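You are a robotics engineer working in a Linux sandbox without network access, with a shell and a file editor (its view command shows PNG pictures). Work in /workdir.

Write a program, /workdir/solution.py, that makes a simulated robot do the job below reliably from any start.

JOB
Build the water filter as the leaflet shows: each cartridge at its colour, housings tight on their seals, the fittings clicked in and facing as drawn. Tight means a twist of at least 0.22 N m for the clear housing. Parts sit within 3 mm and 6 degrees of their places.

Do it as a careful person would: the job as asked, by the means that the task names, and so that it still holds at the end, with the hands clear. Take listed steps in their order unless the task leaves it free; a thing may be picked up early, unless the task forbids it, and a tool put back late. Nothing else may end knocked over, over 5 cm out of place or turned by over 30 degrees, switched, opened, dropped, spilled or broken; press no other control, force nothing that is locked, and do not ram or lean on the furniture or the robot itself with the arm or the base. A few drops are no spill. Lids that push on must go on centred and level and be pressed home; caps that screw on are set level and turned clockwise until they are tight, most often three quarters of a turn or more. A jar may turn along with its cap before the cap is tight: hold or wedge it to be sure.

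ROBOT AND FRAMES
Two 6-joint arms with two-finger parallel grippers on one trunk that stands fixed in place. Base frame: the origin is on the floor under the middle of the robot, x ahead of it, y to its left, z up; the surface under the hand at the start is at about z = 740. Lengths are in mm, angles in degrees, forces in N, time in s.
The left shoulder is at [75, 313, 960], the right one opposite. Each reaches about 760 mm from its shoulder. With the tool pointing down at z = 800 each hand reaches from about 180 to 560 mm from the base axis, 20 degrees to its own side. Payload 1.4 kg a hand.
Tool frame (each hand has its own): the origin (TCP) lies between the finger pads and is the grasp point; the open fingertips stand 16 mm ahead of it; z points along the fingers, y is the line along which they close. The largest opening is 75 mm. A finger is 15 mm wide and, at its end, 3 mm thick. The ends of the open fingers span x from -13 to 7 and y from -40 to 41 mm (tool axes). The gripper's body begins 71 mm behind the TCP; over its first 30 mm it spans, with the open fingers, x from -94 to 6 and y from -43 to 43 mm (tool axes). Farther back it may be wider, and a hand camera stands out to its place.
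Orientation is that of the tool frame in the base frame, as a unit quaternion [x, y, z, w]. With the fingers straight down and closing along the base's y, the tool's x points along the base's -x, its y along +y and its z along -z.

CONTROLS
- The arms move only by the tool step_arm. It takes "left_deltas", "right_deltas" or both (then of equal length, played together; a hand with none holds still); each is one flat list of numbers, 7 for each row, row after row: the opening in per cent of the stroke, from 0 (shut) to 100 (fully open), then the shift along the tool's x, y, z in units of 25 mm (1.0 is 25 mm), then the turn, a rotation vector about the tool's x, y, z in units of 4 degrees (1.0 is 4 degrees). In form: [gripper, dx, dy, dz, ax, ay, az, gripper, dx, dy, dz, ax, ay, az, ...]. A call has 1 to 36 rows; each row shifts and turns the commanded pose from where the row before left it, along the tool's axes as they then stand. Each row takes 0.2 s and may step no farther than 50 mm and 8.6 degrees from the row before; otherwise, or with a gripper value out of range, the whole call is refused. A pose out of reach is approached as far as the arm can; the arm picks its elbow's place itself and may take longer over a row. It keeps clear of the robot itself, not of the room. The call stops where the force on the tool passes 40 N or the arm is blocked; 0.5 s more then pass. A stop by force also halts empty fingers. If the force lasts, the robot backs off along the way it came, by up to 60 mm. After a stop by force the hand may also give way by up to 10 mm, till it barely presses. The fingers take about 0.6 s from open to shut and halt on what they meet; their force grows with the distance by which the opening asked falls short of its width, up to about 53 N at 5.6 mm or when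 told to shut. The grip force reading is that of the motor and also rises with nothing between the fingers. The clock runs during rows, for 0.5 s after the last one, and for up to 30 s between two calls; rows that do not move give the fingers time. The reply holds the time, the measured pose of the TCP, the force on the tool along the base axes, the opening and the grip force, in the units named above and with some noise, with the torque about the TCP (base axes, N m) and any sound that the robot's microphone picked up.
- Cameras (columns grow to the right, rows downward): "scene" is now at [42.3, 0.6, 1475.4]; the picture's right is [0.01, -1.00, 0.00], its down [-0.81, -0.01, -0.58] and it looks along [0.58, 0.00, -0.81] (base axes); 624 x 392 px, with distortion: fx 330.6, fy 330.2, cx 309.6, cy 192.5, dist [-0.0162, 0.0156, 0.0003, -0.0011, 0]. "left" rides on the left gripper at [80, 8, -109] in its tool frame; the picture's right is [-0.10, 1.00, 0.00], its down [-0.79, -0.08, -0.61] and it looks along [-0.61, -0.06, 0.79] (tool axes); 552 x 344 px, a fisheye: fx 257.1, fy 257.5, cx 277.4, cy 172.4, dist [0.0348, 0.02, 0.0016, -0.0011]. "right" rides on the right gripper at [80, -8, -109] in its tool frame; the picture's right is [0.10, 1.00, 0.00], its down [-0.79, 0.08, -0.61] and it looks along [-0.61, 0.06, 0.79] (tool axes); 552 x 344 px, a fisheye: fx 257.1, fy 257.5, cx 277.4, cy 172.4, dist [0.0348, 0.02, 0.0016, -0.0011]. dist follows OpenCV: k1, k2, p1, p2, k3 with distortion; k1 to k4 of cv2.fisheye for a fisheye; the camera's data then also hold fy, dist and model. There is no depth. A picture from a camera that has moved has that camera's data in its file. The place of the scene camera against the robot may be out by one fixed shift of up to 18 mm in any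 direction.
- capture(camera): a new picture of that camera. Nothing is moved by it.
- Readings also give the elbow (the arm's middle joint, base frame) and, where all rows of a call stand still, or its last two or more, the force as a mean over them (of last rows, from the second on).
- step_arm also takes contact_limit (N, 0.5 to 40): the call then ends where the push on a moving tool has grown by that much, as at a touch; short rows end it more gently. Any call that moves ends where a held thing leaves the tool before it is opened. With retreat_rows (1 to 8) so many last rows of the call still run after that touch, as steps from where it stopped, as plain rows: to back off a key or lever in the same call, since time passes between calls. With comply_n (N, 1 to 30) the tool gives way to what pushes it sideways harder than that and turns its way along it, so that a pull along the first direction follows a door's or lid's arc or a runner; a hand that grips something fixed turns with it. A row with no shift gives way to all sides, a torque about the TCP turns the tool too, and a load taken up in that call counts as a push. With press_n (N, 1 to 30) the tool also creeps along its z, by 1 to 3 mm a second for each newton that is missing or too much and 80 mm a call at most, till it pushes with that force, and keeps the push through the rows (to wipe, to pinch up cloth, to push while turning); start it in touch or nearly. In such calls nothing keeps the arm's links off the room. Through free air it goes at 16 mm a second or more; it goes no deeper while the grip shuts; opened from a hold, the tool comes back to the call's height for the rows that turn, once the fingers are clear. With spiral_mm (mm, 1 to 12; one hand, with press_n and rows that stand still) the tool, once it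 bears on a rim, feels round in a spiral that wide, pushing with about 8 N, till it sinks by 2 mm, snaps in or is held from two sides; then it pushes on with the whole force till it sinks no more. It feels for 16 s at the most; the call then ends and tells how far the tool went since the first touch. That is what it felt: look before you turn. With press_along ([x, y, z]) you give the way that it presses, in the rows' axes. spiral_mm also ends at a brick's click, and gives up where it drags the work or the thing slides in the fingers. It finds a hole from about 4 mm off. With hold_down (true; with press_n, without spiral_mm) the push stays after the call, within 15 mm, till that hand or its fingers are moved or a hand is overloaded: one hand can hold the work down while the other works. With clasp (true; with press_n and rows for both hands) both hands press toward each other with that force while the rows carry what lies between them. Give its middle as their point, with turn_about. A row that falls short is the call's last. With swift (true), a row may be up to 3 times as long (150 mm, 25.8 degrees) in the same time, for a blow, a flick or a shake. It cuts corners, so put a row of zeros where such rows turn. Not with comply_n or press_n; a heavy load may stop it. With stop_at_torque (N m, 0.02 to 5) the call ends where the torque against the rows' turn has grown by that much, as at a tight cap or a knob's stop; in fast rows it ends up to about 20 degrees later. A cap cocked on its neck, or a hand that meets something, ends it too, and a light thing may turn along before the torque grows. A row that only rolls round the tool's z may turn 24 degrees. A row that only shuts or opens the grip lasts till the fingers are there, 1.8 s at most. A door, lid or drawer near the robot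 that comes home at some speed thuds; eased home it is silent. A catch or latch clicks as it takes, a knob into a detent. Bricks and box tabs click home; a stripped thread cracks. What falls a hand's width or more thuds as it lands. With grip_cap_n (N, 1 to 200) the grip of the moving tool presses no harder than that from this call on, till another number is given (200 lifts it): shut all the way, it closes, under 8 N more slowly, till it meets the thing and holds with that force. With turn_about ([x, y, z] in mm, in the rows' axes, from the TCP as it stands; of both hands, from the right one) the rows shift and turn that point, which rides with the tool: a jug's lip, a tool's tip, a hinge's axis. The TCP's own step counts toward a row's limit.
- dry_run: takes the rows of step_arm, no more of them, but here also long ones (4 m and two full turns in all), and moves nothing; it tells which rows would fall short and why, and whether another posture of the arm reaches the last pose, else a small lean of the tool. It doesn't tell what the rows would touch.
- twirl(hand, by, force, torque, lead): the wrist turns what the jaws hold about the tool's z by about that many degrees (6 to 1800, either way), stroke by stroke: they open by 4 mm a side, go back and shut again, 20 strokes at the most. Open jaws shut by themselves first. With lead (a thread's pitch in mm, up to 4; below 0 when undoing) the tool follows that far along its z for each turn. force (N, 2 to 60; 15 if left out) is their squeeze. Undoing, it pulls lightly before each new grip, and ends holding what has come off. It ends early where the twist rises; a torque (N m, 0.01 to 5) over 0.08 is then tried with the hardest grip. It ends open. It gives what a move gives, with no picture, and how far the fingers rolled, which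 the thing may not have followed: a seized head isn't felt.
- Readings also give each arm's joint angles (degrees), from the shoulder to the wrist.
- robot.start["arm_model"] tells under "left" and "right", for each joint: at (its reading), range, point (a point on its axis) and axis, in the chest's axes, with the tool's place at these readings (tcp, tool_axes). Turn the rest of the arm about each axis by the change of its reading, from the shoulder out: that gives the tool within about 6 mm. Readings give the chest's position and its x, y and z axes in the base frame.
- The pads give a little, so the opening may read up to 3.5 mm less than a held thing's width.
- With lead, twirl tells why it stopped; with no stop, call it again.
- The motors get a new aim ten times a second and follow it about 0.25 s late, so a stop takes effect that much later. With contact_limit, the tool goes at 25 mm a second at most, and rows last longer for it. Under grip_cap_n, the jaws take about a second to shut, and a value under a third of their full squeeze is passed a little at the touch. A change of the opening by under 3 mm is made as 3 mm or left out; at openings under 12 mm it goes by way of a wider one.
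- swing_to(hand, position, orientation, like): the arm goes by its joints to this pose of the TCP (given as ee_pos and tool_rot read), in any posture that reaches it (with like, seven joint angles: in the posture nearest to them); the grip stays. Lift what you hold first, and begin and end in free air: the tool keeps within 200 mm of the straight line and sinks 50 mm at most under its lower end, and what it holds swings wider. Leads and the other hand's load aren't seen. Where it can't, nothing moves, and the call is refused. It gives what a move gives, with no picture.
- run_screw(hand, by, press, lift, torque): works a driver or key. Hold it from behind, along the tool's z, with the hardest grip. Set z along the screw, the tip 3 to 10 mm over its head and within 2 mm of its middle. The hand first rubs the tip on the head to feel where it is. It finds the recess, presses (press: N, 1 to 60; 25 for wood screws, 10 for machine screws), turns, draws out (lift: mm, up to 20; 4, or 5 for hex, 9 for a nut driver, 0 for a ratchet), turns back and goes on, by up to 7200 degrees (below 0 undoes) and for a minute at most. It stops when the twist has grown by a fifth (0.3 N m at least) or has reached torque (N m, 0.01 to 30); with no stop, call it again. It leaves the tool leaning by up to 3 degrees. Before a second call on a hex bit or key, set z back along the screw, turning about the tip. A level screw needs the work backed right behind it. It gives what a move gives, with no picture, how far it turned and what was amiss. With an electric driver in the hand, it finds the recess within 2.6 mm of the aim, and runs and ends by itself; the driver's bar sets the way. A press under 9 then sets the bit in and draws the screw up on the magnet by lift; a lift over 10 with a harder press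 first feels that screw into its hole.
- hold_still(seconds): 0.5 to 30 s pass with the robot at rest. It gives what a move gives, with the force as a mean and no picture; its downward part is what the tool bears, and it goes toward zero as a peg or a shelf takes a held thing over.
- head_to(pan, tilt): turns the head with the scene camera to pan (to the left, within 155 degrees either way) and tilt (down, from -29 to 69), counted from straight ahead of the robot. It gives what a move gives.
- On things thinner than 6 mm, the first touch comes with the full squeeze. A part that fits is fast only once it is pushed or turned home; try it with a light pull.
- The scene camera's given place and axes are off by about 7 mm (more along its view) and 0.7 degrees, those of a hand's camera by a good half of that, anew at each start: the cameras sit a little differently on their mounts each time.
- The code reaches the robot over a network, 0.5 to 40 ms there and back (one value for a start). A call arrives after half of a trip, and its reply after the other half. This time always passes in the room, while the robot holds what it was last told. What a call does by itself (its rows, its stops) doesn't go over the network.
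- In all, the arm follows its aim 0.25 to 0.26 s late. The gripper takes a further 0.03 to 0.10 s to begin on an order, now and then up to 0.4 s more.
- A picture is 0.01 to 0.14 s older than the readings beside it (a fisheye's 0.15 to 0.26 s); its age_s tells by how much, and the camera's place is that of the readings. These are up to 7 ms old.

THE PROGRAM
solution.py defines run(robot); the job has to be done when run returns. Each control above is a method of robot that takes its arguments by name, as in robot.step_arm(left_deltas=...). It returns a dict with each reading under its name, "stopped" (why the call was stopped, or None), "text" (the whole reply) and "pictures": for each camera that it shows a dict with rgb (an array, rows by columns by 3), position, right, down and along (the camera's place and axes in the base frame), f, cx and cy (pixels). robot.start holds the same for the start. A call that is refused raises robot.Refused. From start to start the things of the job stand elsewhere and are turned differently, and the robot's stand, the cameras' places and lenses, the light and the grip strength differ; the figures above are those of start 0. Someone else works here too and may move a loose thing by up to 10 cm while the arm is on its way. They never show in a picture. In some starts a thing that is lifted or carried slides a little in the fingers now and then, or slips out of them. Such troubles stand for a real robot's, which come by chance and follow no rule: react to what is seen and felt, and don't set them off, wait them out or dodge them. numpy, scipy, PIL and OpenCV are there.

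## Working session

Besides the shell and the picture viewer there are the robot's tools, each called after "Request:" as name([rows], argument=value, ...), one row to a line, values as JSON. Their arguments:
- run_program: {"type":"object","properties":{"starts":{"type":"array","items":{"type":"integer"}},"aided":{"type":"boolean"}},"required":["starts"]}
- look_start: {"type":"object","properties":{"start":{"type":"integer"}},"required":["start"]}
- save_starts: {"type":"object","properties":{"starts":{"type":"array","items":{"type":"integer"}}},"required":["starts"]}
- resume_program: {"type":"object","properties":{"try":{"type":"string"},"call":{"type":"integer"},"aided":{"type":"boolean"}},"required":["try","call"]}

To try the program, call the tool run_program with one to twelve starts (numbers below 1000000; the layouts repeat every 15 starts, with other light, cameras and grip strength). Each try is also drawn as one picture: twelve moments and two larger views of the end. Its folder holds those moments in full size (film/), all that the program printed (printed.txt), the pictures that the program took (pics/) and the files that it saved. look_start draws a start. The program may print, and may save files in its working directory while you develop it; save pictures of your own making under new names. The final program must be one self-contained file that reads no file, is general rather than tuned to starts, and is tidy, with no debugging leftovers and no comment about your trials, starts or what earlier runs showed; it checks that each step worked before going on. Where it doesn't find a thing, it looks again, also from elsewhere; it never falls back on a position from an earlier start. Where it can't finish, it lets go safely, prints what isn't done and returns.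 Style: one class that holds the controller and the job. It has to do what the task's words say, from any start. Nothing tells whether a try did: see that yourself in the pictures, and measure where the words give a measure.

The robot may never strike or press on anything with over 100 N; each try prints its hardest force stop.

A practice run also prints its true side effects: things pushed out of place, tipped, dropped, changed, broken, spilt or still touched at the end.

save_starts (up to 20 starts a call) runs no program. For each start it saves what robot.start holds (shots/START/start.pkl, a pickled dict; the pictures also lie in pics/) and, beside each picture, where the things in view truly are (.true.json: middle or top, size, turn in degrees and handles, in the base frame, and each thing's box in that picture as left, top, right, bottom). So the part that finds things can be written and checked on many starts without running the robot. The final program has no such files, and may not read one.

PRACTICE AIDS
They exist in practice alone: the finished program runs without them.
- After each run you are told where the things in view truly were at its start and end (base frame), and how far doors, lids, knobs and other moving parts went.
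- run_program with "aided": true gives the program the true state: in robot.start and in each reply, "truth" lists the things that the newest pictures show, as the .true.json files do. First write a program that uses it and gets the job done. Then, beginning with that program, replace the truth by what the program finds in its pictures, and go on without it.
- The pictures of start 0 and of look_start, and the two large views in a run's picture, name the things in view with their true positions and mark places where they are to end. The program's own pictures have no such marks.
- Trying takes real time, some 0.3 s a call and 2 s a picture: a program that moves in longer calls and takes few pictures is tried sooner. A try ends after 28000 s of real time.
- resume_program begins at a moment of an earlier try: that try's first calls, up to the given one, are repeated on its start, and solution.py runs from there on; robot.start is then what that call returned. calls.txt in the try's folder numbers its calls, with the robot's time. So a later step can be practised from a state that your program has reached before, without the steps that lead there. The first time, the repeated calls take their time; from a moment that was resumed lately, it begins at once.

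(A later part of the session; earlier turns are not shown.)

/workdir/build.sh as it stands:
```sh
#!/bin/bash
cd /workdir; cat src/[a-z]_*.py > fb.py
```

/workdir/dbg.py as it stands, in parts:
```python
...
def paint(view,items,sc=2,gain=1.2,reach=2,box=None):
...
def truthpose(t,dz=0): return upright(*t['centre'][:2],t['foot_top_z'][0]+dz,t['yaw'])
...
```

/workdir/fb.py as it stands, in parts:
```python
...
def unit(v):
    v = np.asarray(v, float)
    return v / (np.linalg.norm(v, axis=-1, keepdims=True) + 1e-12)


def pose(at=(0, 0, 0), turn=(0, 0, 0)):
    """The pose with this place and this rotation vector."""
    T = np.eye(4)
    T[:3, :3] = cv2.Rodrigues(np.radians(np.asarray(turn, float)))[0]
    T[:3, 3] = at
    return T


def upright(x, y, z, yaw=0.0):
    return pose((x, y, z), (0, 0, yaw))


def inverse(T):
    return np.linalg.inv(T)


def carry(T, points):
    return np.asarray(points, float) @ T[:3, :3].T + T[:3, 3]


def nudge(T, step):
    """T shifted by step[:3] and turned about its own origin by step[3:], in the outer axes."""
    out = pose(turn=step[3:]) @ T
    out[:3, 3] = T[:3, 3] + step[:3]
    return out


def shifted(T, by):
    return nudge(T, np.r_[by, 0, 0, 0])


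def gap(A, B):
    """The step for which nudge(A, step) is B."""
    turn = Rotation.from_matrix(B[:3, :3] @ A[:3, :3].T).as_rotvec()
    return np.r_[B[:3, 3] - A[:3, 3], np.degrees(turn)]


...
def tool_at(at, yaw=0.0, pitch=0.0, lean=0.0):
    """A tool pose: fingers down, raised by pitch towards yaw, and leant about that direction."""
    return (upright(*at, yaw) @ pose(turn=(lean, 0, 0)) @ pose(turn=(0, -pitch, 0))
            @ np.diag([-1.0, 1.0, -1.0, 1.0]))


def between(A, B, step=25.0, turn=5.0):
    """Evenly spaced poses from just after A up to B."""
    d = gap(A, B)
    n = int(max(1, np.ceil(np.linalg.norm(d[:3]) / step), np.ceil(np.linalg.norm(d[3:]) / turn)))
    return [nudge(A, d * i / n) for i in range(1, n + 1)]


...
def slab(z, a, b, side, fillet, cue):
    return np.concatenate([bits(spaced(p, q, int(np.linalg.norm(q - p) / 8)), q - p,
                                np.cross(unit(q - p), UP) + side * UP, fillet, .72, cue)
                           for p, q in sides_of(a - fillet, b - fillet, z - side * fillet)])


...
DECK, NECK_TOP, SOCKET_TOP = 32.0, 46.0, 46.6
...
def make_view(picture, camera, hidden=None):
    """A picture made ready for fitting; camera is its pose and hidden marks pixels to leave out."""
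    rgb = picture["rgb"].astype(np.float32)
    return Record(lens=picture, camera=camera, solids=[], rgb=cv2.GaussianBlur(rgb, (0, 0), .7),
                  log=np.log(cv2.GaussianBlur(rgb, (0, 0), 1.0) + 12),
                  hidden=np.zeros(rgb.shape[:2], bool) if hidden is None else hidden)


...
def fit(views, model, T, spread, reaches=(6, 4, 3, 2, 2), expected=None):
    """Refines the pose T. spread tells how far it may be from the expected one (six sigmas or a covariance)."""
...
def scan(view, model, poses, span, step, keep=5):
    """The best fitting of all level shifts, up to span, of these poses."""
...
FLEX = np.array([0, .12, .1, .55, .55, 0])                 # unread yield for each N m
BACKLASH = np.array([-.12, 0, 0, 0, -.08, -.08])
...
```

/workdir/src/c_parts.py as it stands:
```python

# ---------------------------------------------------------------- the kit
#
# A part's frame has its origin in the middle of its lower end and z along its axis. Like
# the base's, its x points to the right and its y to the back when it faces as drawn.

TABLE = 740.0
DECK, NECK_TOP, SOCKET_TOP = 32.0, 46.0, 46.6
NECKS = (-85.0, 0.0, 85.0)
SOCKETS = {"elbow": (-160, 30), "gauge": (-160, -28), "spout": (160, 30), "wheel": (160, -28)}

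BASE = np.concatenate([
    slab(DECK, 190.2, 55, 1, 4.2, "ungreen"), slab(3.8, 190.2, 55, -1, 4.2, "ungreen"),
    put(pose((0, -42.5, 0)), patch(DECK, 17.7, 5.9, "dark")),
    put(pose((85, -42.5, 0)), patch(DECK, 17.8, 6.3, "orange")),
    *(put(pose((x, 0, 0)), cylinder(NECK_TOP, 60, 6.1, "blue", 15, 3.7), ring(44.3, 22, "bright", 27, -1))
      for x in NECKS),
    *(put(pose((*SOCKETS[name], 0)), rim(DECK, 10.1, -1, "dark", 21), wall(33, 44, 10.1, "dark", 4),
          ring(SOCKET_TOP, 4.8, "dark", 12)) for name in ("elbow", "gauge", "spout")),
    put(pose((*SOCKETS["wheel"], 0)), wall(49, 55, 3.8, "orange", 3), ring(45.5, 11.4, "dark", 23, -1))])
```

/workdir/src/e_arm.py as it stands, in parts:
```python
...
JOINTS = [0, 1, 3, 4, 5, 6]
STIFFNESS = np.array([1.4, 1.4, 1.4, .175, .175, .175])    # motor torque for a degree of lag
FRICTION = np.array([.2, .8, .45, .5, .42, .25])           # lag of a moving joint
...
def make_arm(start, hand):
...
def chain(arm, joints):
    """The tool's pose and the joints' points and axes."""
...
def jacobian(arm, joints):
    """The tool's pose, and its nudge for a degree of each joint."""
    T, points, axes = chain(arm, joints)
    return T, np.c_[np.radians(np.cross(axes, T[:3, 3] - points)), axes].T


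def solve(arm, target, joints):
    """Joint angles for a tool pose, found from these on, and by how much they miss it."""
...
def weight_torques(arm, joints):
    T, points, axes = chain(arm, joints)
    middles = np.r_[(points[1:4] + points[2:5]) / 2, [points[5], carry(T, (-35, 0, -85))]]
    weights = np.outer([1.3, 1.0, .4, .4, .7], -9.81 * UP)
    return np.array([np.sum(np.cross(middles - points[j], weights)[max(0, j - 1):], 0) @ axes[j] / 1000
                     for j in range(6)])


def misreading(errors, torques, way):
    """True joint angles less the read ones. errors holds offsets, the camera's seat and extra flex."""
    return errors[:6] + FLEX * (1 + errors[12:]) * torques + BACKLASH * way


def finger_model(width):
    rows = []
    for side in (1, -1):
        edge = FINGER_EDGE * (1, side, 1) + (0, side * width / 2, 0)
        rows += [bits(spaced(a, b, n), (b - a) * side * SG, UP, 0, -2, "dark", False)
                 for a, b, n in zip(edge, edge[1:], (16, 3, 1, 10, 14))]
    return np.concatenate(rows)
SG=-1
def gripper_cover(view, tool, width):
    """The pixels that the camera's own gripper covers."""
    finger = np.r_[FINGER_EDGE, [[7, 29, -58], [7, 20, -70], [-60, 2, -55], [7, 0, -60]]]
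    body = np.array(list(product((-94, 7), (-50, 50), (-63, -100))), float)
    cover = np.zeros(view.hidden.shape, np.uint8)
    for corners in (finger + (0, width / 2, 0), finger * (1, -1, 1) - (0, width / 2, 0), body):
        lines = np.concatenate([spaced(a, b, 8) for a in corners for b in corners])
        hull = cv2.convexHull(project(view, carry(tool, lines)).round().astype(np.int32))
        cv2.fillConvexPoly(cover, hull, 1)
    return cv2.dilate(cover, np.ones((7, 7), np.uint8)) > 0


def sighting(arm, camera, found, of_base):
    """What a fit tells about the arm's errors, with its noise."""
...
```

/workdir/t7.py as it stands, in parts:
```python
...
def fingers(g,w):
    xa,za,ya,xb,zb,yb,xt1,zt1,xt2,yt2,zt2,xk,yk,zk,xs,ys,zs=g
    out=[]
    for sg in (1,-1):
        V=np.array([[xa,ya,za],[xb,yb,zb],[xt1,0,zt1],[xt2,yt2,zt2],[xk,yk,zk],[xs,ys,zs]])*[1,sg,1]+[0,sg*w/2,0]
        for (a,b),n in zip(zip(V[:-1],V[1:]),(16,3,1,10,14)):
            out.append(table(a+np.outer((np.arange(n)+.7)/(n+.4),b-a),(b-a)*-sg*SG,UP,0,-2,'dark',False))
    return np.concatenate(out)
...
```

View /workdir/tmp/a.png

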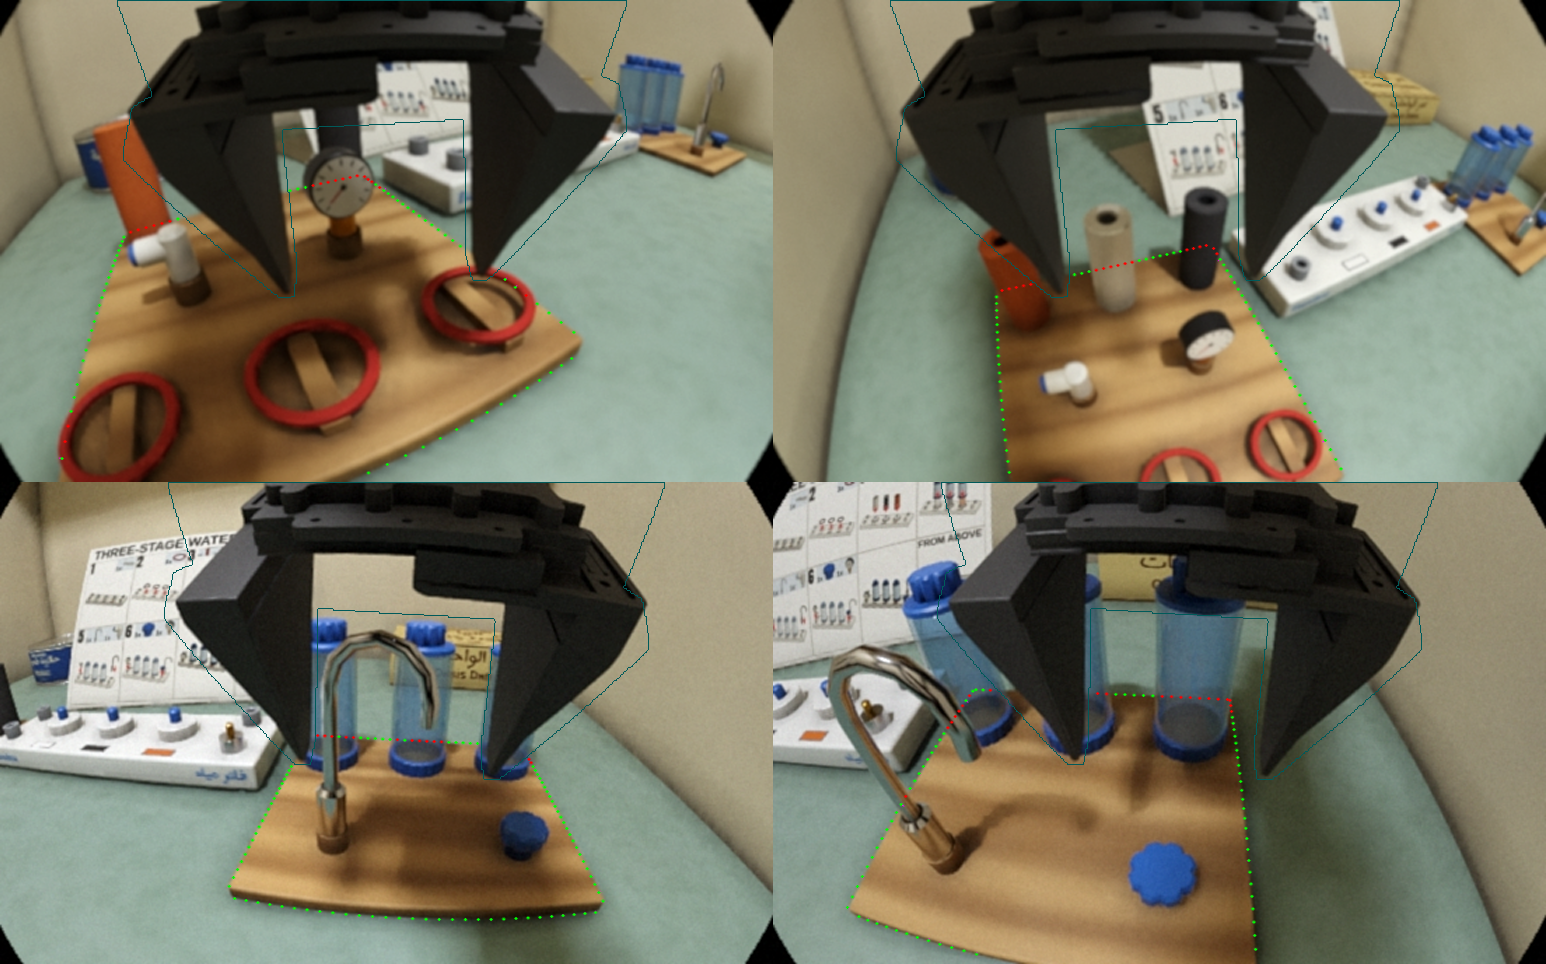

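```bash
cd /workdir/src; python3 - <<'EOF'
s=open('e_arm.py').read()
s=s.replace("(b - a) * side * SG","(a - b) * side").replace("SG=-1\n","")
s=s.replace("product((-94, 7), (-50, 50), (-63, -100))","product((-70, 7), (-48, 48), (-68, -100))")
open('e_arm.py','w').write(s)
EOF
cat >> c_parts.py <<'EOF'
BOARDS = {hand: np.r_[slab(12, 120, depth, 1, 2, "orange"), slab(0, 120, depth, -1, 2, "orange")]
          for hand, depth in (("left", 135), ("right", 110))}

EOF
cat > m_class.py <<'EOF'

class Trouble(Exception):
    """A step did not work."""


class FilterBuilder:
    def __init__(self, robot):
        self.robot = robot
        self.arms = {hand: make_arm(robot.start, hand) for hand in ("left", "right")}
        self.sightings = []
        self.base = None
        self.boards = {}
        self.read(robot.start)

    # ------------------------------------------------------------ moving

    def read(self, reply):
        self.reply = reply
        for arm in self.arms.values():
            T = pose(reply[arm.name + "_ee_pos"])
            T[:3, :3] = Rotation.from_quat(reply[arm.name + "_tool_rot"]).as_matrix()
            joints = solve(arm, T, np.array(reply[arm.name + "_joint angles"])[JOINTS])[0]
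            arm.way = np.where(np.abs(joints - arm.joints) > .15, np.sign(joints - arm.joints), arm.way)
            arm.joints, arm.width = joints, reply[arm.name + "_width"]

    def true_joints(self, arm):
        return arm.joints + misreading(arm.errors, weight_torques(arm, arm.joints), arm.way)

    def tool(self, arm):
        """Where the tool truly is."""
        return chain(arm, self.true_joints(arm))[0]

    def readings_for(self, arm, poses):
        """What the joints will read when the tool is at each of these poses."""
        joints, out = self.true_joints(arm), []
        for T in poses:
            joints, miss = solve(arm, T, joints)
            if miss > 3:
                raise Trouble(f"the {arm.name} arm cannot reach {T[:3, 3].round()}")
            out.append(joints - misreading(arm.errors, weight_torques(arm, joints), arm.way))
        return out

    def send(self, arm, aims, rest=0, **options):
        """Plays the motors' aims, given as joint angles."""
        rows, last = [], chain(arm, arm.aim)[0]
        for aim in aims:
            for T in between(last, chain(arm, aim)[0], 45, 8):
                step = gap(np.eye(4), inverse(last) @ T)
                rows.append([arm.opening / .75, *step[:3] / 25, *step[3:] / 4])
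                arm.aim, last = aim, T
        rows += [[arm.opening / .75, 0, 0, 0, 0, 0, 0]] * rest
        for i in range(0, len(rows), 36):
            deltas = {arm.name + "_deltas": np.ravel(rows[i:i + 36]).tolist()}
            self.read(self.robot.step_arm(**deltas, **options))
            if self.reply["stopped"]:
                stopped = self.reply["stopped"]
                self.relax(arm)
                raise Trouble(f"the {arm.name} arm was stopped: {stopped}")

    def relax(self, arm):
        """Puts the motors' aim where the arm is."""
        T = chain(arm, arm.joints)[0]
        arm.aim = arm.joints
        self.read(self.robot.swing_to(hand=arm.name, position=T[:3, 3].tolist(),
                                      orientation=Rotation.from_matrix(T[:3, :3]).as_quat().tolist()))

    def follow(self, arm, poses, wrench=None, rest=0):
        """Leads the tool through the poses, making up for friction and exerting the wrench."""
        aims, last, way = [], arm.joints, np.zeros(6)
        for joints in self.readings_for(arm, poses):
            way = np.clip(way + (joints - last) / .15, -1, 1)
            aims.append(joints + FRICTION * way + self.lag_for(arm, joints, wrench))
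            last = joints
        self.send(arm, aims, rest)

    def lag_for(self, arm, joints, wrench):
        if wrench is None:
            return 0
        scale = np.r_[[np.degrees(.001)] * 3, 1, 1, 1]
        return jacobian(arm, joints)[1].T @ (scale * wrench) / STIFFNESS

    def move(self, arm, *poses, step=30, turn=6, rest=0):
        path = [self.tool(arm)]
        for T in poses:
            path += between(path[-1], T, step, turn)
        self.follow(arm, path[1:], rest=rest)

    def settle(self, arm, T, within=.7, about=(0, 0, 0), tries=6):
        """Creeps up on the pose until the tool's point about is within that distance."""
        for attempt in range(tries + 1):
            now = self.tool(arm)
            miss = np.linalg.norm(carry(now, about) - carry(T, about))
            if attempt == tries or (miss < within and np.linalg.norm(gap(now, T)[3:]) < within):
                return miss
            goal = self.readings_for(arm, [T])[0]
            error, lag = goal - arm.joints, arm.aim - arm.joints
            onward = np.maximum(lag * np.sign(error), .75 * FRICTION) * np.sign(error)
            self.send(arm, [np.where(np.abs(error) > .04, goal + onward, arm.aim)], rest=1)

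    def grip(self, arm, opening, force=200):
        arm.opening = float(np.clip(opening, 0, 75))
        self.send(arm, [], rest=2, grip_cap_n=force)

    def park(self, arm):
        self.move(arm, tool_at((260, 460 * arm.side, 980)))

    # ------------------------------------------------------------ seeing

    def picture(self, camera):
        return self.robot.capture(camera=camera)["pictures"][camera]

    def look(self, arm):
        tool = self.tool(arm)
        view = make_view(self.picture(arm.name), tool @ nudge(arm.camera, arm.errors[6:12]))
        view.hidden = gripper_cover(view, tool, arm.width)
        return view

    def overview(self):
        picture = self.picture("scene")
        camera = pose(picture["position"])
        camera[:3, :3] = Rotation.from_matrix(np.transpose([picture[k] for k in ("right", "down", "along")])).as_matrix()
        return make_view(picture, camera)

    def viewpoint(self, arm, target, distance, yaw=0, pitch=10, lean=0):
        """The tool pose that shows the target clear of the fingers, from that far."""
        T = tool_at((0, 0, 0), yaw, pitch, lean)
        return shifted(T, target - carry(T, arm.camera[:3, 3] + distance * unit((-.33, -.04 * arm.side, .94))))

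    def search(self, view, model, T, span, step, yaws, spread, keep=5):
        """The best fit of the model near T."""
        poses = scan(view, model, [nudge(T, (0, 0, 0, 0, 0, yaw)) for yaw in yaws], span, step, keep)
        return max((fit([view], model, guess, spread) for guess in poses), key=lambda found: found.hits)

    def survey(self):
        view = self.overview()
        spread = (10, 10, .5, .1, .1, 5)
        found = self.search(view, BASE, upright(500, 0, TABLE, -90), 170, 5, range(-30, 31, 4), spread)
        self.base = found.pose
        out=[found]
        for hand, arm in self.arms.items():
            found = self.search(view, BOARDS[hand], upright(450, 340 * arm.side, TABLE, -90), 150, 5,
                                range(-24, 25, 6), spread)
            self.boards[hand] = found.pose; out.append(found)
        return out

    def seat_camera(self, arm):
        """Finds how the camera sits on the hand from the outline of the fingers."""
        view, model = make_view(self.picture(arm.name), arm.camera), finger_model(arm.width)
        spread, rest = (3, 3, 3, .35, .35, .35), np.eye(4)
        tries = [fit([view], model, pose((.8 * a, b, .6 * a)), spread, (4, 3), rest)
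                 for a, b in product((-10, -5, 0, 5, 10), repeat=2)]
        found = fit([view], model, max(tries, key=lambda f: f.hits).pose, spread, (3, 2, 2), rest)
        self.sightings.append(sighting(arm, arm.camera, found, False))
        return found

EOF
cd ..; ./build.sh; cat > t13.py <<'EOF'
from dbg import *
import time
class R:
    def capture(s,camera): return s.start
for s in range(30):
    r=R(); r.start=pickle.load(open(f'shots/{s}/start.pkl','rb'))
    import json; TR=json.load(open(f'shots/{s}/pics/000_scene.true.json')); TR={t['name']:t for t in (TR if isinstance(TR,list) else TR['things'])}
    b=FilterBuilder(r); t=time.time(); out=b.survey()
    print(s,*[(f'{gap(truthpose(TR[n]),f.pose)[[0,1,5]].round(0)} {f.share:.2f}' if n in TR else 'none').ljust(24) for n,f in zip(('filter base','cartridge board','housing board'),out)],round(time.time()-t,1),r.start['head pan, tilt'],np.round(r.start['left_ee_pos'][1]),np.round(r.start['right_ee_pos'][1]))
EOF
python3 t13.py
```

```text
0 [-13.  -4.   1.] 0.65    [-10. -12.  -1.] 0.42    [-5. -3.  1.] 0.51       1.1 [0.4, 54.2] 489.0 -437.0
1 [10. -7. -1.] 0.49       [12.  1.  0.] 0.63       [  9. -20.  -1.] 0.58    1.0 [3.1, 56.5] 470.0 -137.0
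2 [4. 9. 0.] 0.66          [ 7. 12. -0.] 0.63       [7. 2. 0.] 0.60          1.0 [1.5, 56.6] 471.0 -124.0
3 [ 2.  1. -0.] 0.79       [4. 0. 1.] 0.58          [8. 3. 0.] 0.54          1.0 [-1.3, 58.9] 468.0 -456.0
4 [  5. -11.   0.] 0.60    [ 10. -14.   0.] 0.45    [ 9. -7.  1.] 0.32       1.0 [1.8, 57.1] 157.0 -154.0
5 [-6. -1. -0.] 0.75       [-3.  1.  1.] 0.66       [-2.  2. -0.] 0.51       1.0 [-0.7, 53.8] 468.0 -459.0
6 [23.  8. -0.] 0.51       [26. 13. -0.] 0.72       [23.  4. -1.] 0.46       1.0 [1.9, 59.1] 466.0 -110.0
7 [ 14. -15.  -1.] 0.80    [ 19. -13.  -1.] 0.64    [ 16. -15.  -1.] 0.58    1.0 [-5.6, 59.6] 468.0 -456.0
8 [-14.  18.  -1.] 0.56    [-7. 27. -1.] 0.68       [-15.  19.  -1.] 0.51    1.0 [-4.0, 59.7] 476.0 -139.0
9 [11.  2.  0.] 0.66       [12.  7.  0.] 0.66       [13. -4.  0.] 0.69       1.0 [-7.6, 63.7] 464.0 -459.0
10 [16. -7. -1.] 0.75       [19. -8. -0.] 0.58       [ 19. -10.   0.] 0.63    1.0 [-4.3, 60.0] 474.0 -449.0
11 [-5. 15. -1.] 0.55       [-0. 15. -0.] 0.59       [-2. 15. -1.] 0.43       1.0 [0.2, 59.4] 466.0 -103.0
12 [ 7. 15.  1.] 0.66       [ 5. 21.  0.] 0.71       [12.  6.  1.] 0.70       1.0 [-4.5, 57.3] 468.0 -458.0
13 [-7. -3. -0.] 0.48       [-6.  9. -0.] 0.58       [ -8. -10.  -1.] 0.45    1.0 [15.4, 48.8] 199.0 -90.0
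14 [-0. -7. -0.] 0.62       [  1. -10.  -1.] 0.49    [ 8. -2.  1.] 0.40       1.0 [1.3, 59.3] 471.0 -113.0
15 [10.  8. -0.] 0.64       [15.  8. -0.] 0.61       [12.  8.  0.] 0.46       1.1 [4.2, 56.5] 487.0 -102.0
16 [ 4. -3. -1.] 0.80       [ 8. -2. -1.] 0.62       [ 4.  1. -1.] 0.59       1.1 [0.2, 52.5] 468.0 -454.0
17 [ 15. -11.   1.] 0.58    [14. -7.  0.] 0.70       [ 18. -22.   1.] 0.55    1.0 [0.2, 57.7] 472.0 -131.0
18 [-12. -11.  -1.] 0.72    [ -4. -11.  -1.] 0.48    [-10. -10.  -0.] 0.47    1.0 [2.2, 59.0] 137.0 -119.0
19 [4. 4. 1.] 0.42          [0. 1. 1.] 0.54          [17. -2.  1.] 0.45       1.0 [-5.1, 58.4] 118.0 -117.0
20 [-25.  16.  -1.] 0.64    [-17.  23.  -0.] 0.70    [-27.  24.   1.] 0.42    1.0 [1.0, 57.6] 470.0 -150.0
21 [ 6. 18.  1.] 0.51       [ 4. 18.  0.] 0.62       [15. 18.  1.] 0.41       1.0 [-2.1, 56.9] 468.0 -101.0
22 [-1.  3. -1.] 0.71       [3. 2. 0.] 0.61          [ 4. 13.  1.] 0.48       1.0 [-1.2, 60.3] 468.0 -147.0
23 [ 3. 16.  0.] 0.59       [ 3. 28. -0.] 0.63       [ 6. 10.  0.] 0.66       1.0 [1.2, 64.1] 476.0 -450.0
24 [-1. 19. -0.] 0.65       [ 1. 20. -1.] 0.61       [ 2. 15.  0.] 0.46       1.0 [-0.4, 59.2] 464.0 -147.0
25 [-2. 16. -1.] 0.75       [ 4. 16. -0.] 0.60       [-0. 19. -0.] 0.54       1.0 [1.3, 52.4] 473.0 -453.0
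26 [ 7.  2. -1.] 0.55       [ 8.  6. -0.] 0.59       [ 8. -9. -0.] 0.56       1.0 [2.2, 58.8] 145.0 -151.0
27 [ 10. -12.   0.] 0.68    [ 10. -13.   0.] 0.64    [ 16. -16.   1.] 0.44    1.0 [1.0, 57.2] 470.0 -153.0
28 [-7. -3. -1.] 0.63       [-2. -2. -1.] 0.53       [-6. 11. -1.] 0.40       1.0 [5.2, 56.9] 488.0 -87.0
29 [-12.   4.  -0.] 0.49    [-11.   2.  -0.] 0.52    [-5.  7.  1.] 0.42       1.0 [-2.7, 58.5] 470.0 -102.0
```

```bash
cd /workdir; cat > devb.py <<'EOF'
import importlib, copy, time, traceback
from dbg import *
class Dev(FilterBuilder):
    def __init__(s,robot):
        s.log=[]; s.f=open('out.txt','w'); s.truth=robot.start.get('truth'); s.tag=''; s.shots=[]; s.t0=time.time()
        super().__init__(robot)
    def say(s,*a):
        print(f"[{s.reply['clock']:.0f}]",*[round(float(x),2) if isinstance(x,(float,np.floating)) else x for x in a],file=s.f,flush=True)
    def picture(s,camera):
        r=s.robot.capture(camera=camera); p=r['pictures'][camera]
        if r.get('truth'): s.truth=r['truth']
        s.log.append(dict(tag=s.tag,cam=camera,pic=p,truth=r.get('truth'),arms={h:dict(joints=a.joints.copy(),way=a.way.copy(),width=a.width,errors=a.errors.copy()) for h,a in s.arms.items()}))
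        return p
    def show(s,view,items,name='',sc=2):
        cv2.imwrite(f'v{len(s.log)-1:03d}_{name}.png',paint(view,items,sc))
    def save(s):
        pickle.dump(dict(log=s.log,start=s.robot.start),open('log.pkl','wb'))
EOF
cat > solution.py <<'EOF'
import sys; sys.path.insert(0,'/workdir')
from devb import *
def run(robot):
    d=Dev(robot)
    try:
        for a in d.arms.values(): d.park(a)
        d.survey()
        for h,a in d.arms.items():
            sg=a.side; B=d.base; W=d.boards[h]
            d.move(a,tool_at((330,sg*300,990),0,15)); d.move(a,tool_at((480,sg*300,990),-10*sg,65),rest=1); d.tag='fingers'; d.seat_camera(a)
            d.move(a,tool_at((330,sg*300,990),0,15))
            d.tag='board'
            for uv,dist,yaw,pitch,lean in (((0,-10),360,0,12,0),((0,-10),360,-35,20,0),((0,-10),360,30,25,0),((0,-30),380,0,30,0)):
                d.move(a,d.viewpoint(a,carry(W,(*uv,12)),dist,sg*yaw,pitch,sg*lean),rest=1); d.look(a)
            d.move(a,tool_at((330,sg*250,990),0,15))
            d.tag='base'
            for u,dist,yaw,pitch,lean in ((-20,330,-20,15,0),(-70,230,0,15,0),(-30,230,-45,25,0),(30,240,-20,35,0),(60,230,-45,40,0),(0,300,-10,45,0),(0,260,-30,20,20),(0,260,-20,25,-15),(-100,220,-20,30,0)):
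                T=d.viewpoint(a,carry(B,(u*sg,0,DECK)),dist,sg*yaw,pitch,sg*lean)
                try: d.move(a,T,rest=1)
                except Trouble as e: d.say(e); continue
                d.look(a)
            T=tool_at((480,sg*60,900),-25*sg,35); d.move(a,T)
            rng=np.random.default_rng(1)
            for k in range(6):
                T2=shifted(T,rng.normal(0,[3,3,3]) if k%2 else rng.normal(0,[15,15,15])); d.move(a,T2,rest=1); e=[gap(T2,d.tool(a))[:3]]
                for i in range(4): d.settle(a,T2,.3,tries=1); e.append(gap(T2,d.tool(a))[:3])
                d.say('settle',e[0],np.linalg.norm(e,axis=1),gap(T2,d.tool(a))[3:])
            q=a.joints; t=d.reply['clock']; d.relax(a); d.say('relax',d.reply['clock']-t,a.joints-q)
            d.move(a,tool_at((330,sg*250,990),0,15)); d.park(a)
    finally: d.save()
EOF
```

```text
(no output)
```

Request:
run_program(starts=[0,1,2,4], aided=true)

```text
start 0: the program ran to its end; ended at 139 s after 133 calls; force stops 0; side effects: none; picture: runs/011_start0/film.png
truly, at the start (base frame, mm): filter base middle [506.0, 53.0, 770.0], turned -78.0 degrees; red seal middle [373.0, 484.0, 762.0], turned -91.0 degrees; sediment cartridge middle [555.0, 396.0, 802.0], turned -91.0 degrees; red seal middle [371.0, 400.0, 762.0], turned -91.0 degrees; carbon cartridge middle [553.0, 312.0, 802.0], turned -91.0 degrees; red seal middle [369.0, 316.0, 762.0], turned -91.0 degrees; mineral cartridge middle [557.0, 480.0, 802.0], turned -91.0 degrees; clear housing middle [531.0, -212.0, 819.0], turned -94.0 degrees; clear housing middle [526.0, -296.0, 819.0], turned -94.0 degrees; clear housing middle [521.0, -380.0, 819.0], turned -94.0 degrees; inlet elbow middle [464.0, 457.0,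 776.0], turned -91.0 degrees; pressure gauge middle [462.0, 348.0, 787.0], turned -91.0 degrees; swan-neck spout middle [408.0, -258.0, 827.0], turned -94.0 degrees; tap wheel middle [402.0, -359.0, 764.0], turned -94.0 degrees; housing board middle [466.0, -293.0, 754.0], turned -94.0 degrees; cartridge board middle [463.0, 398.0, 754.0], turned -91.0 degrees
truly, at the end (base frame, mm): filter base middle [506.0, 53.0, 770.0], turned -78.0 degrees; red seal middle [373.0, 484.0, 762.0], turned -91.0 degrees; sediment cartridge middle [555.0, 396.0, 802.0], turned -91.0 degrees; red seal middle [371.0, 400.0, 762.0], turned -91.0 degrees; carbon cartridge middle [553.0, 312.0, 802.0], turned -91.0 degrees; red seal middle [369.0, 316.0, 762.0], turned -91.0 degrees; mineral cartridge middle [557.0, 480.0, 802.0], turned -91.0 degrees; clear housing middle [531.0, -212.0, 819.0], turned -94.0 degrees; clear housing middle [526.0, -296.0, 819.0], turned -94.0 degrees; clear housing middle [521.0, -380.0, 819.0], turned -94.0 degrees; inlet elbow middle [464.0, 457.0, 776.0], turned -91.0 degrees; pressure gauge middle [462.0, 348.0, 787.0], turned -91.0 degrees; swan-neck spout middle [408.0, -258.0, 827.0], turned -94.0 degrees; tap wheel middle [402.0, -359.0, 764.0], turned -94.0 degrees; cartridge board middle [463.0, 398.0, 754.0], turned -91.0 degrees; housing board middle [466.0, -293.0, 754.0], turned -94.0 degrees

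start 1: the program ran to its end; ended at 142 s after 133 calls; force stops 0; side effects: none; picture: runs/011_start1/film.png
truly, at the start (base frame, mm): filter base middle [501.0, 21.0, 770.0], turned -88.0 degrees; red seal middle [378.0, 435.0, 762.0], turned -89.0 degrees; sediment cartridge middle [564.0, 355.0, 802.0], turned -89.0 degrees; red seal middle [380.0, 351.0, 762.0], turned -89.0 degrees; carbon cartridge middle [566.0, 271.0, 802.0], turned -89.0 degrees; red seal middle [382.0, 267.0, 762.0], turned -89.0 degrees; mineral cartridge middle [562.0, 439.0, 802.0], turned -89.0 degrees; clear housing middle [516.0, -258.0, 819.0], turned -83.0 degrees; clear housing middle [526.0, -341.0, 819.0], turned -83.0 degrees; clear housing middle [536.0, -425.0, 819.0], turned -83.0 degrees; inlet elbow middle [471.0, 411.0, 776.0], turned -89.0 degrees; pressure gauge middle [473.0, 303.0, 787.0], turned -89.0 degrees; swan-neck spout middle [403.0, -325.0, 827.0], turned -83.0 degrees; tap wheel middle [416.0, -426.0, 764.0], turned -83.0 degrees; cartridge board middle [472.0, 353.0, 754.0], turned -89.0 degrees; housing board middle [466.0, -349.0, 754.0], turned -83.0 degrees
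truly, at the end (base frame, mm): filter base middle [501.0, 21.0, 770.0], turned -88.0 degrees; red seal middle [378.0, 435.0, 762.0], turned -89.0 degrees; sediment cartridge middle [564.0, 355.0, 802.0], turned -89.0 degrees; red seal middle [380.0, 351.0, 762.0], turned -89.0 degrees; carbon cartridge middle [566.0, 271.0, 802.0], turned -89.0 degrees; red seal middle [382.0, 267.0, 762.0], turned -89.0 degrees; mineral cartridge middle [562.0, 439.0, 802.0], turned -89.0 degrees; clear housing middle [516.0, -258.0, 819.0], turned -83.0 degrees; clear housing middle [526.0, -341.0, 819.0], turned -83.0 degrees; clear housing middle [536.0, -425.0, 819.0], turned -83.0 degrees; inlet elbow middle [471.0, 411.0, 776.0], turned -89.0 degrees; pressure gauge middle [473.0, 303.0, 787.0], turned -89.0 degrees; swan-neck spout middle [403.0, -325.0, 827.0], turned -83.0 degrees; tap wheel middle [416.0, -426.0, 764.0], turned -83.0 degrees; cartridge board middle [472.0, 353.0, 754.0], turned -89.0 degrees; housing board middle [466.0, -349.0, 754.0], turned -83.0 degrees

start 2: the program ran to its end; ended at 136 s after 130 calls; force stops 0; side effects: none; picture: runs/011_start2/film.png
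truly, at the start (base frame, mm): filter base middle [511.0, 18.0, 770.0], turned -106.0 degrees; red seal middle [373.0, 439.0, 762.0], turned -90.0 degrees; sediment cartridge middle [557.0, 355.0, 802.0], turned -90.0 degrees; red seal middle [373.0, 355.0, 762.0], turned -90.0 degrees; carbon cartridge middle [557.0, 271.0, 802.0], turned -90.0 degrees; red seal middle [373.0, 271.0, 762.0], turned -90.0 degrees; mineral cartridge middle [557.0, 439.0, 802.0], turned -90.0 degrees; clear housing middle [510.0, -244.0, 819.0], turned -90.0 degrees; clear housing middle [510.0, -328.0, 819.0], turned -90.0 degrees; clear housing middle [511.0, -412.0, 819.0], turned -90.0 degrees; inlet elbow middle [465.0, 413.0, 776.0], turned -90.0 degrees; pressure gauge middle [465.0, 305.0, 787.0], turned -90.0 degrees; swan-neck spout middle [390.0, -298.0, 827.0], turned -90.0 degrees; tap wheel middle [391.0, -399.0, 764.0], turned -90.0 degrees; housing board middle [450.0, -329.0, 754.0], turned -90.0 degrees; cartridge board middle [465.0, 355.0, 754.0], turned -90.0 degrees
truly, at the end (base frame, mm): filter base middle [511.0, 18.0, 770.0], turned -106.0 degrees; red seal middle [373.0, 439.0, 762.0], turned -90.0 degrees; sediment cartridge middle [557.0, 355.0, 802.0], turned -90.0 degrees; red seal middle [373.0, 355.0, 762.0], turned -90.0 degrees; carbon cartridge middle [557.0, 271.0, 802.0], turned -90.0 degrees; red seal middle [373.0, 271.0, 762.0], turned -90.0 degrees; mineral cartridge middle [557.0, 439.0, 802.0], turned -90.0 degrees; clear housing middle [510.0, -244.0, 819.0], turned -90.0 degrees; clear housing middle [510.0, -328.0, 819.0], turned -90.0 degrees; clear housing middle [511.0, -412.0, 819.0], turned -90.0 degrees; inlet elbow middle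 [465.0, 413.0, 776.0], turned -90.0 degrees; pressure gauge middle [465.0, 305.0, 787.0], turned -90.0 degrees; swan-neck spout middle [390.0, -298.0, 827.0], turned -90.0 degrees; tap wheel middle [391.0, -399.0, 764.0], turned -90.0 degrees; cartridge board middle [465.0, 355.0, 754.0], turned -90.0 degrees; housing board middle [450.0, -329.0, 754.0], turned -90.0 degrees

start 4: the program ran to its end; ended at 142 s after 133 calls; force stops 0; side effects: none; picture: runs/011_start4/film.png
truly, at the start (base frame, mm): filter base middle [534.0, 9.0, 770.0], turned -96.0 degrees; red seal middle [377.0, 437.0, 762.0], turned -94.0 degrees; sediment cartridge middle [555.0, 342.0, 802.0], turned -94.0 degrees; red seal middle [371.0, 354.0, 762.0], turned -94.0 degrees; carbon cartridge middle [549.0, 258.0, 802.0], turned -94.0 degrees; red seal middle [366.0, 270.0, 762.0], turned -94.0 degrees; mineral cartridge middle [560.0, 425.0, 802.0], turned -94.0 degrees; clear housing middle [529.0, -271.0, 819.0], turned -88.0 degrees; clear housing middle [532.0, -355.0, 819.0], turned -88.0 degrees; clear housing middle [535.0, -439.0, 819.0], turned -88.0 degrees; inlet elbow middle [467.0, 406.0, 776.0], turned -94.0 degrees; pressure gauge middle [460.0, 298.0, 787.0], turned -94.0 degrees; swan-neck spout middle [411.0, -328.0, 827.0], turned -88.0 degrees; tap wheel middle [415.0, -429.0, 764.0], turned -88.0 degrees; housing board middle [472.0, -357.0, 754.0], turned -88.0 degrees; cartridge board middle [463.0, 348.0, 754.0], turned -94.0 degrees
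truly, at the end (base frame, mm): filter base middle [534.0, 9.0, 770.0], turned -96.0 degrees; red seal middle [377.0, 437.0, 762.0], turned -94.0 degrees; sediment cartridge middle [555.0, 342.0, 802.0], turned -94.0 degrees; red seal middle [371.0, 354.0, 762.0], turned -94.0 degrees; carbon cartridge middle [549.0, 258.0, 802.0], turned -94.0 degrees; red seal middle [366.0, 270.0, 762.0], turned -94.0 degrees; mineral cartridge middle [560.0, 425.0, 802.0], turned -94.0 degrees; clear housing middle [529.0, -271.0, 819.0], turned -88.0 degrees; clear housing middle [532.0, -355.0, 819.0], turned -88.0 degrees; clear housing middle [535.0, -439.0, 819.0], turned -88.0 degrees; inlet elbow middle [467.0, 406.0, 776.0], turned -94.0 degrees; pressure gauge middle [460.0, 298.0, 787.0], turned -94.0 degrees; swan-neck spout middle [411.0, -328.0, 827.0], turned -88.0 degrees; tap wheel middle [415.0, -429.0, 764.0], turned -88.0 degrees; cartridge board middle [463.0, 348.0, 754.0], turned -94.0 degrees; housing board middle [472.0, -357.0, 754.0], turned -88.0 degrees
```

```bash
cd /workdir; cat runs/011_start0/out.txt; grep -v settle runs/011_start2/out.txt; cat > t14.py <<'EOF'
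from dbg import *
import copy
out={}
for s in (0,1,2,4):
    D=pickle.load(open(f'runs/011_start{s}/log.pkl','rb')); L=D['log']; st=D['start']
    TR={t['name']:truthpose(t) for t in st['truth']}
    for h in('left','right'):
        a=make_arm(st,h); obs=[]
        for e in L:
            if e['cam']!=h: continue
            A=e['arms'][h]; a.joints,a.way,a.width=A['joints'],A['way'],A['width']
            if e['tag']=='fingers':
                v=make_view(e['pic'],a.camera); M=finger_model(a.width); sp=(3,3,3,.35,.35,.35)
                f=max([fit([v],M,pose((.8*i,j,.6*i)),sp,(4,3),np.eye(4)) for i,j in product((-10,-5,0,5,10),repeat=2)],key=lambda f:f.hits); f=fit([v],M,f.pose,sp,(3,2,2),np.eye(4))
                o=sighting(a,a.camera,f,False); a.errors[6:12]=gap(a.camera,inverse(f.pose)@a.camera)
            else:
                tool=chain(a,a.joints+misreading(a.errors,weight_torques(a,a.joints),a.way))[0]
                v=make_view(e['pic'],tool@nudge(a.camera,a.errors[6:12])); v.hidden=gripper_cover(v,tool,a.width)
                M,T=(BASE,TR['filter base']) if e['tag']=='base' else (BOARDS[h],TR['cartridge board' if h=='left' else 'housing board'])
                f=max([fit([v],M,G,[20,20,20,5,5,5],(10,8,6,4,3,2,2)) for G in scan(v,M,[nudge(T,[0,0,z,0,0,y]) for y in(-6,-3,0,3,6) for z in(-15,0,15)],42,3,8)],key=lambda f:f.hits)
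                o=sighting(a,v.camera,f,True); o.true=T
            o.tag=e['tag']; o.share=f.share; obs.append(o)
        print(s,h,np.array([o.share for o in obs])); out[s,h]=obs
pickle.dump(out,open('tmp/obs.pkl','wb'))
EOF
python3 t14.py
```

```text
[43] settle [-0.63 -2.41 -0.91] [2.66 0.55 1.47 1.28 0.62] [0.08 0.06 0.03]
[48] settle [0.91 0.72 0.68] [1.34 1.28 1.77 1.31 1.12] [0.12 0.24 0.07]
[52] settle [ 0.44  0.5  -2.79] [2.87 2.48 1.63 2.56 1.74] [ 0.01 -0.08 -0.11]
[57] settle [-3.43  2.29 -2.56] [4.86 4.06 3.14 3.48 2.06] [0.17 0.12 0.29]
[62] settle [-0.99  0.98 -0.06] [1.4  1.48 0.52 1.33 0.09] [ 0.02 -0.01  0.13]
[66] settle [-0.12  0.77 -0.76] [1.09 1.69 1.57 2.04 3.48] [0.23 0.47 0.06]
[67] relax 0.7 [ 0.02 -0.1   0.18 -0.18  0.08  0.11]
[110] settle [-0.15 -5.28 -0.17] [5.29 1.5  1.86 0.34 0.38] [-0.08 -0.   -0.14]
[115] settle [-2.03 -0.17 -1.52] [2.54 1.53 0.93 1.08 1.01] [ 0.09  0.03 -0.13]
[120] settle [-1.81 -2.84 -2.78] [4.37 1.78 1.47 0.96 0.56] [-0.02 -0.08  0.14]
[124] settle [-0.56 -0.92  2.87] [3.07 4.02 1.74 0.75 0.97] [-0.01  0.04  0.17]
[129] settle [-0.93 -1.53  0.07] [1.79 0.86 1.78 1.85 0.85] [-0.1   0.1  -0.08]
[133] settle [-1.99 -0.81  0.22] [2.16 0.49 0.77 0.45 3.34] [-0.2   0.09  0.03]
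[134] relax 0.7 [-0.    0.13  0.03 -0.02 -0.03  0.04]
[68] relax 0.7 [ 0.01  0.08 -0.03  0.05 -0.02  0.02]
[132] relax 0.8 [-0.08 -0.03  0.03 -0.03 -0.19 -0.13]
0 left [0.97 0.78 0.64 0.71 0.79 0.8  0.79 0.81 0.75 0.73 0.69 0.81 0.78 0.73]
0 right [0.98 0.7  0.73 0.71 0.7  0.79 0.79 0.79 0.76 0.7  0.67 0.8  0.78 0.76]
1 left [0.97 0.79 0.69 0.76 0.8  0.78 0.77 0.71 0.77 0.71 0.71 0.83 0.76 0.72]
1 right [0.97 0.68 0.74 0.52 0.69 0.76 0.74 0.75 0.78 0.72 0.71 0.77 0.75 0.7 ]
2 left [0.96 0.79 0.72 0.76 0.8  0.8  0.8  0.79 0.79 0.75 0.72 0.84 0.79 0.76]
2 right [0.98 0.71 0.73 0.67 0.74 0.85 0.83 0.83 0.82 0.76 0.79 0.84 0.8  0.77]
4 left [0.97 0.81 0.74 0.75 0.82 0.8  0.77 0.75 0.81 0.76 0.73 0.83 0.79 0.77]
4 right [0.97 0.69 0.73 0.65 0.74 0.78 0.78 0.76 0.81 0.75 0.75 0.8  0.78 0.77]
```

```bash
cd /workdir; cat > t15.py <<'EOF'
from dbg import *
import copy
O=pickle.load(open('tmp/obs.pkl','rb'))
def tool(a,o,x):
    q=o.joints+x[:6]+x[12:18]*o.torques+x[18:24]*o.way; T=np.eye(4)
    for i in range(6):
        P=pose(a.points[i]); T=T@P@pose(x[24+6*i:27+6*i],x[27+6*i:30+6*i])@pose(turn=a.axes[i]*(q[i]-a.zero[i]))@inverse(P)
    return T@a.home
def resid(obs,x):
    out=[]
    for o in obs:
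        a=o.arm; c=nudge(a.camera,x[6:12])
        if o.tag=='fingers': th=inverse(c)
        else:
            k=60 if o.tag=='base' else 63
            th=inverse(tool(a,o,x)@c)@nudge(o.true,[x[k],x[k+1],0,0,0,x[k+2]])
        out.append(gap(o.pose,o.camera@th))
    return np.array(out)
def sig(root=(0,0),link=(0,0),flex=0,play=0):
    return np.r_[[2.5]*6,[4]*3,[.4]*3,np.array([0,.15,.15,.4,.4,0])*flex,[play]*6,[root[0]]*3,[root[1]]*3,([link[0]]*3+[link[1]]*3)*5,[.3]*6]+1e-4
x0=np.zeros(66); x0[12:18]=FLEX; x0[18:24]=BACKLASH
modes=dict(off=sig(flex=1,play=.1),rootR=sig((0,1.5),flex=1,play=.1),rootP=sig((6,0),flex=1,play=.1),root=sig((6,1.5),flex=1,play=.1),linkA=sig((0,.7),(0,.7),1,.1),linkP=sig((2,0),(2,0),1,.1),all=sig((6,1.5),(1.5,.4),1,.1))
R={m:[] for m in modes}; X={m:[] for m in modes}
for key,obs in O.items():
    W=np.zeros((6*len(obs),)*2)
    for i,o in enumerate(obs): W[6*i:6*i+6,6*i:6*i+6]=o.whiten
    x=x0.copy(); S=modes['all']
    for it in range(3):
        r=resid(obs,x).ravel(); Jm=np.stack([(resid(obs,x+1e-3*e).ravel()-r)/1e-3 for e in np.eye(66)],1)
        A=W@Jm; y=W@(Jm@(x-x0)-r); x=x0+np.linalg.solve(A.T@A+np.diag(S**-2),A.T@y)
    pickle.dump((A,y),open(f'tmp/lin_{key[0]}_{key[1]}.pkl','wb'))
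    for m,S in modes.items():
        C=A@np.diag(S**2)@A.T+np.eye(len(y)); R[m].append(y@np.linalg.solve(C,y)+np.linalg.slogdet(C)[1])
        X[m].append(x0+np.linalg.solve(A.T@A+np.diag(S**-2),A.T@y))
for m in modes: print(m.ljust(6),np.round(R[m]),np.sum(R[m]).round())
for k,x in zip(O,X['root']): print(k,'off',x[:6],'flex',x[13:17],'play',x[18:24],'root',x[24:30])
print(np.mean(X['root'],0)[12:24]); print(np.std(X['all'],0)[24:60].reshape(6,6))
for key,x in list(zip(O,X['root']))[:2]: print(resid(O[key],x))
EOF
python3 t15.py
```

```text
off    [ 468.  566.  431.  353.  780.  611. 1033.  478.] 4721.0
rootR  [438. 464. 232. 341. 648. 517. 841. 429.] 3910.0
rootP  [275. 374. 380. 332. 294. 349. 420. 374.] 2799.0
root   [243. 295. 224. 325. 269. 239. 351. 295.] 2241.0
linkA  [417. 414. 252. 340. 592. 425. 745. 357.] 3542.0
linkP  [284. 353. 343. 326. 315. 333. 406. 356.] 2715.0
all    [255. 279. 240. 317. 272. 251. 325. 301.] 2241.0
(0, 'left') off [-0.15 -0.83  0.55 -2.35  1.    1.17] flex [0.08 0.03 0.35 0.76] play [-0.16 -0.01  0.01 -0.03 -0.09 -0.07] root [-7.81 -5.06  0.48  0.31 -0.62  0.06]
(0, 'right') off [-0.17 -0.36  0.27 -1.77  0.95 -0.43] flex [0.06 0.03 0.14 0.55] play [-0.18 -0.17 -0.18 -0.11 -0.09 -0.13] root [-8.74  3.91  1.22 -0.45 -0.82 -0.06]
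(1, 'left') off [-0.94  0.39 -0.04  0.5  -3.33 -2.13] flex [0.08 0.05 0.48 0.97] play [-0.18 -0.07  0.01 -0.02 -0.07 -0.1 ] root [ 2.73  0.09 -1.58  0.15 -1.57  0.34]
(1, 'right') off [ 0.03 -0.87  0.8  -0.06  1.18  2.2 ] flex [ 0.09 -0.1   0.11  0.73] play [-0.12 -0.09  0.02 -0.05 -0.   -0.05] root [-2.28  2.7  -1.38 -0.03 -0.5   0.01]
(2, 'left') off [ 0.19 -0.73  0.46  2.36  2.18  0.18] flex [ 0.1  -0.    0.29  0.26] play [-0.09 -0.09  0.01  0.   -0.03 -0.1 ] root [ 9.77 -4.89 -3.76 -0.26 -0.83 -0.07]
(2, 'right') off [-0.84  0.97 -0.26 -1.95 -2.55 -1.68] flex [0.02 0.01 0.11 0.9 ] play [-0.15 -0.01  0.02  0.01 -0.07 -0.02] root [-10.3    0.84   2.    -0.53  -1.09  -0.3 ]
(4, 'left') off [-0.49 -0.22  0.2   3.21 -1.63  1.7 ] flex [0.08 0.05 0.05 0.53] play [-0.11 -0.03 -0.07 -0.03 -0.04 -0.1 ] root [13.25  1.28 -3.41  0.07 -1.1   0.18]
(4, 'right') off [-0.7   0.51 -1.18 -0.39 -2.43 -1.14] flex [ 0.06  0.1  -0.49  0.7 ] play [-0.17 -0.02  0.01 -0.18 -0.09 -0.03] root [-6.71 -0.43 -0.47 -0.37 -0.94 -0.25]
[ 0.    0.07  0.02  0.13  0.68 -0.   -0.15 -0.06 -0.02 -0.05 -0.06 -0.08]
[[9.31 3.56 1.95 0.34 0.37 0.21]
 [0.62 0.82 0.13 0.29 0.19 0.03]
 [0.35 0.67 0.71 0.22 0.12 0.12]
 [0.65 0.64 0.14 0.1  0.1  0.21]
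 [0.56 0.65 0.29 0.07 0.03 0.21]
 [0.51 0.57 0.76 0.07 0.08 0.04]]
[[ 0.05 -0.    0.    0.06  0.13  0.08]
 [ 1.6   0.38 -0.72 -0.6   0.09 -0.24]
 [-0.14 -0.64 -0.55 -0.   -0.64  0.61]
 [-1.87  0.16  1.95 -0.22 -0.09  0.03]
 [ 0.55  0.18 -0.84 -0.08  0.24 -0.09]
 [-0.11  0.07 -0.12  0.07  0.18 -0.06]
 [ 0.02 -0.03  0.32 -0.06 -0.03 -0.11]
 [-0.14  0.23  0.6   0.11  0.13  0.12]
 [ 0.24 -0.28 -0.07 -0.03 -0.05 -0.1 ]
 [-0.15  0.02 -0.12 -0.1   0.04  0.09]
 [ 0.18 -0.12 -0.13 -0.06  0.01 -0.04]
 [-0.41 -0.11  0.2   0.08 -0.02  0.  ]
 [ 0.08 -0.03 -0.29  0.02 -0.    0.1 ]
 [-0.06  0.34 -0.39  0.02  0.06  0.04]]
[[ 0.09 -0.   -0.13  0.03  0.1   0.07]
 [ 0.76 -0.65  0.78 -0.   -0.71 -0.18]
 [-1.14 -0.12  1.7   0.47 -0.2   0.29]
 [ 0.63  0.79 -0.74  0.28  0.19 -0.05]
 [ 0.57  0.41 -1.59  0.41  0.17  0.21]
 [ 0.31  0.26 -0.14 -0.08  0.21 -0.17]
 [-1.65 -0.8  -0.71 -0.13  0.08  0.18]
 [-0.12  0.71 -0.11  0.05 -0.07  0.11]
 [ 0.03  0.27  0.42 -0.    0.09 -0.02]
 [ 0.   -0.09  0.45  0.03 -0.07 -0.02]
 [-0.01 -1.55 -0.57 -0.14  0.09 -0.03]
 [ 0.58  0.97  0.81  0.08 -0.04  0.13]
 [ 0.27 -0.59  0.18 -0.04  0.07 -0.13]
 [ 0.46  0.63 -0.4   0.09 -0.01 -0.06]]
```

```bash
cd /workdir; cat > solution.py <<'EOF'
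import sys; sys.path.insert(0,'/workdir')
from devb import *
def run(robot):
    d=Dev(robot); rec=[]
    try:
        a=d.arms['left']
        d.move(a,tool_at((330,250,990),0,15)); d.move(a,tool_at((480,60,900),-25,35),rest=3)
        q0=a.aim.copy(); amp=np.array([.6,1.6,1.2,1.2,1.2,1.])
        for k in range(60):
            ph=(k/40+np.array([0,0,.15,.3,.45,.6]))%1; tri=np.where(ph<.25,4*ph,np.where(ph<.75,2-4*ph,4*ph-4))
            d.send(a,[q0+amp*tri]); rec.append((a.aim-q0,a.joints-q0))
        for k in range(6):
            d.send(a,[],rest=2); rec.append((a.aim-q0,a.joints-q0))
        rng=np.random.default_rng(0)
        for k in range(40):
            d.send(a,[q0+amp*rng.uniform(-1.3,1.3,6)]); rec.append((a.aim-q0,a.joints-q0))
            d.send(a,[],rest=2); rec.append((a.aim-q0,a.joints-q0))
    finally: pickle.dump(rec,open('rec.pkl','wb'))
EOF
```

```text
(no output)
```

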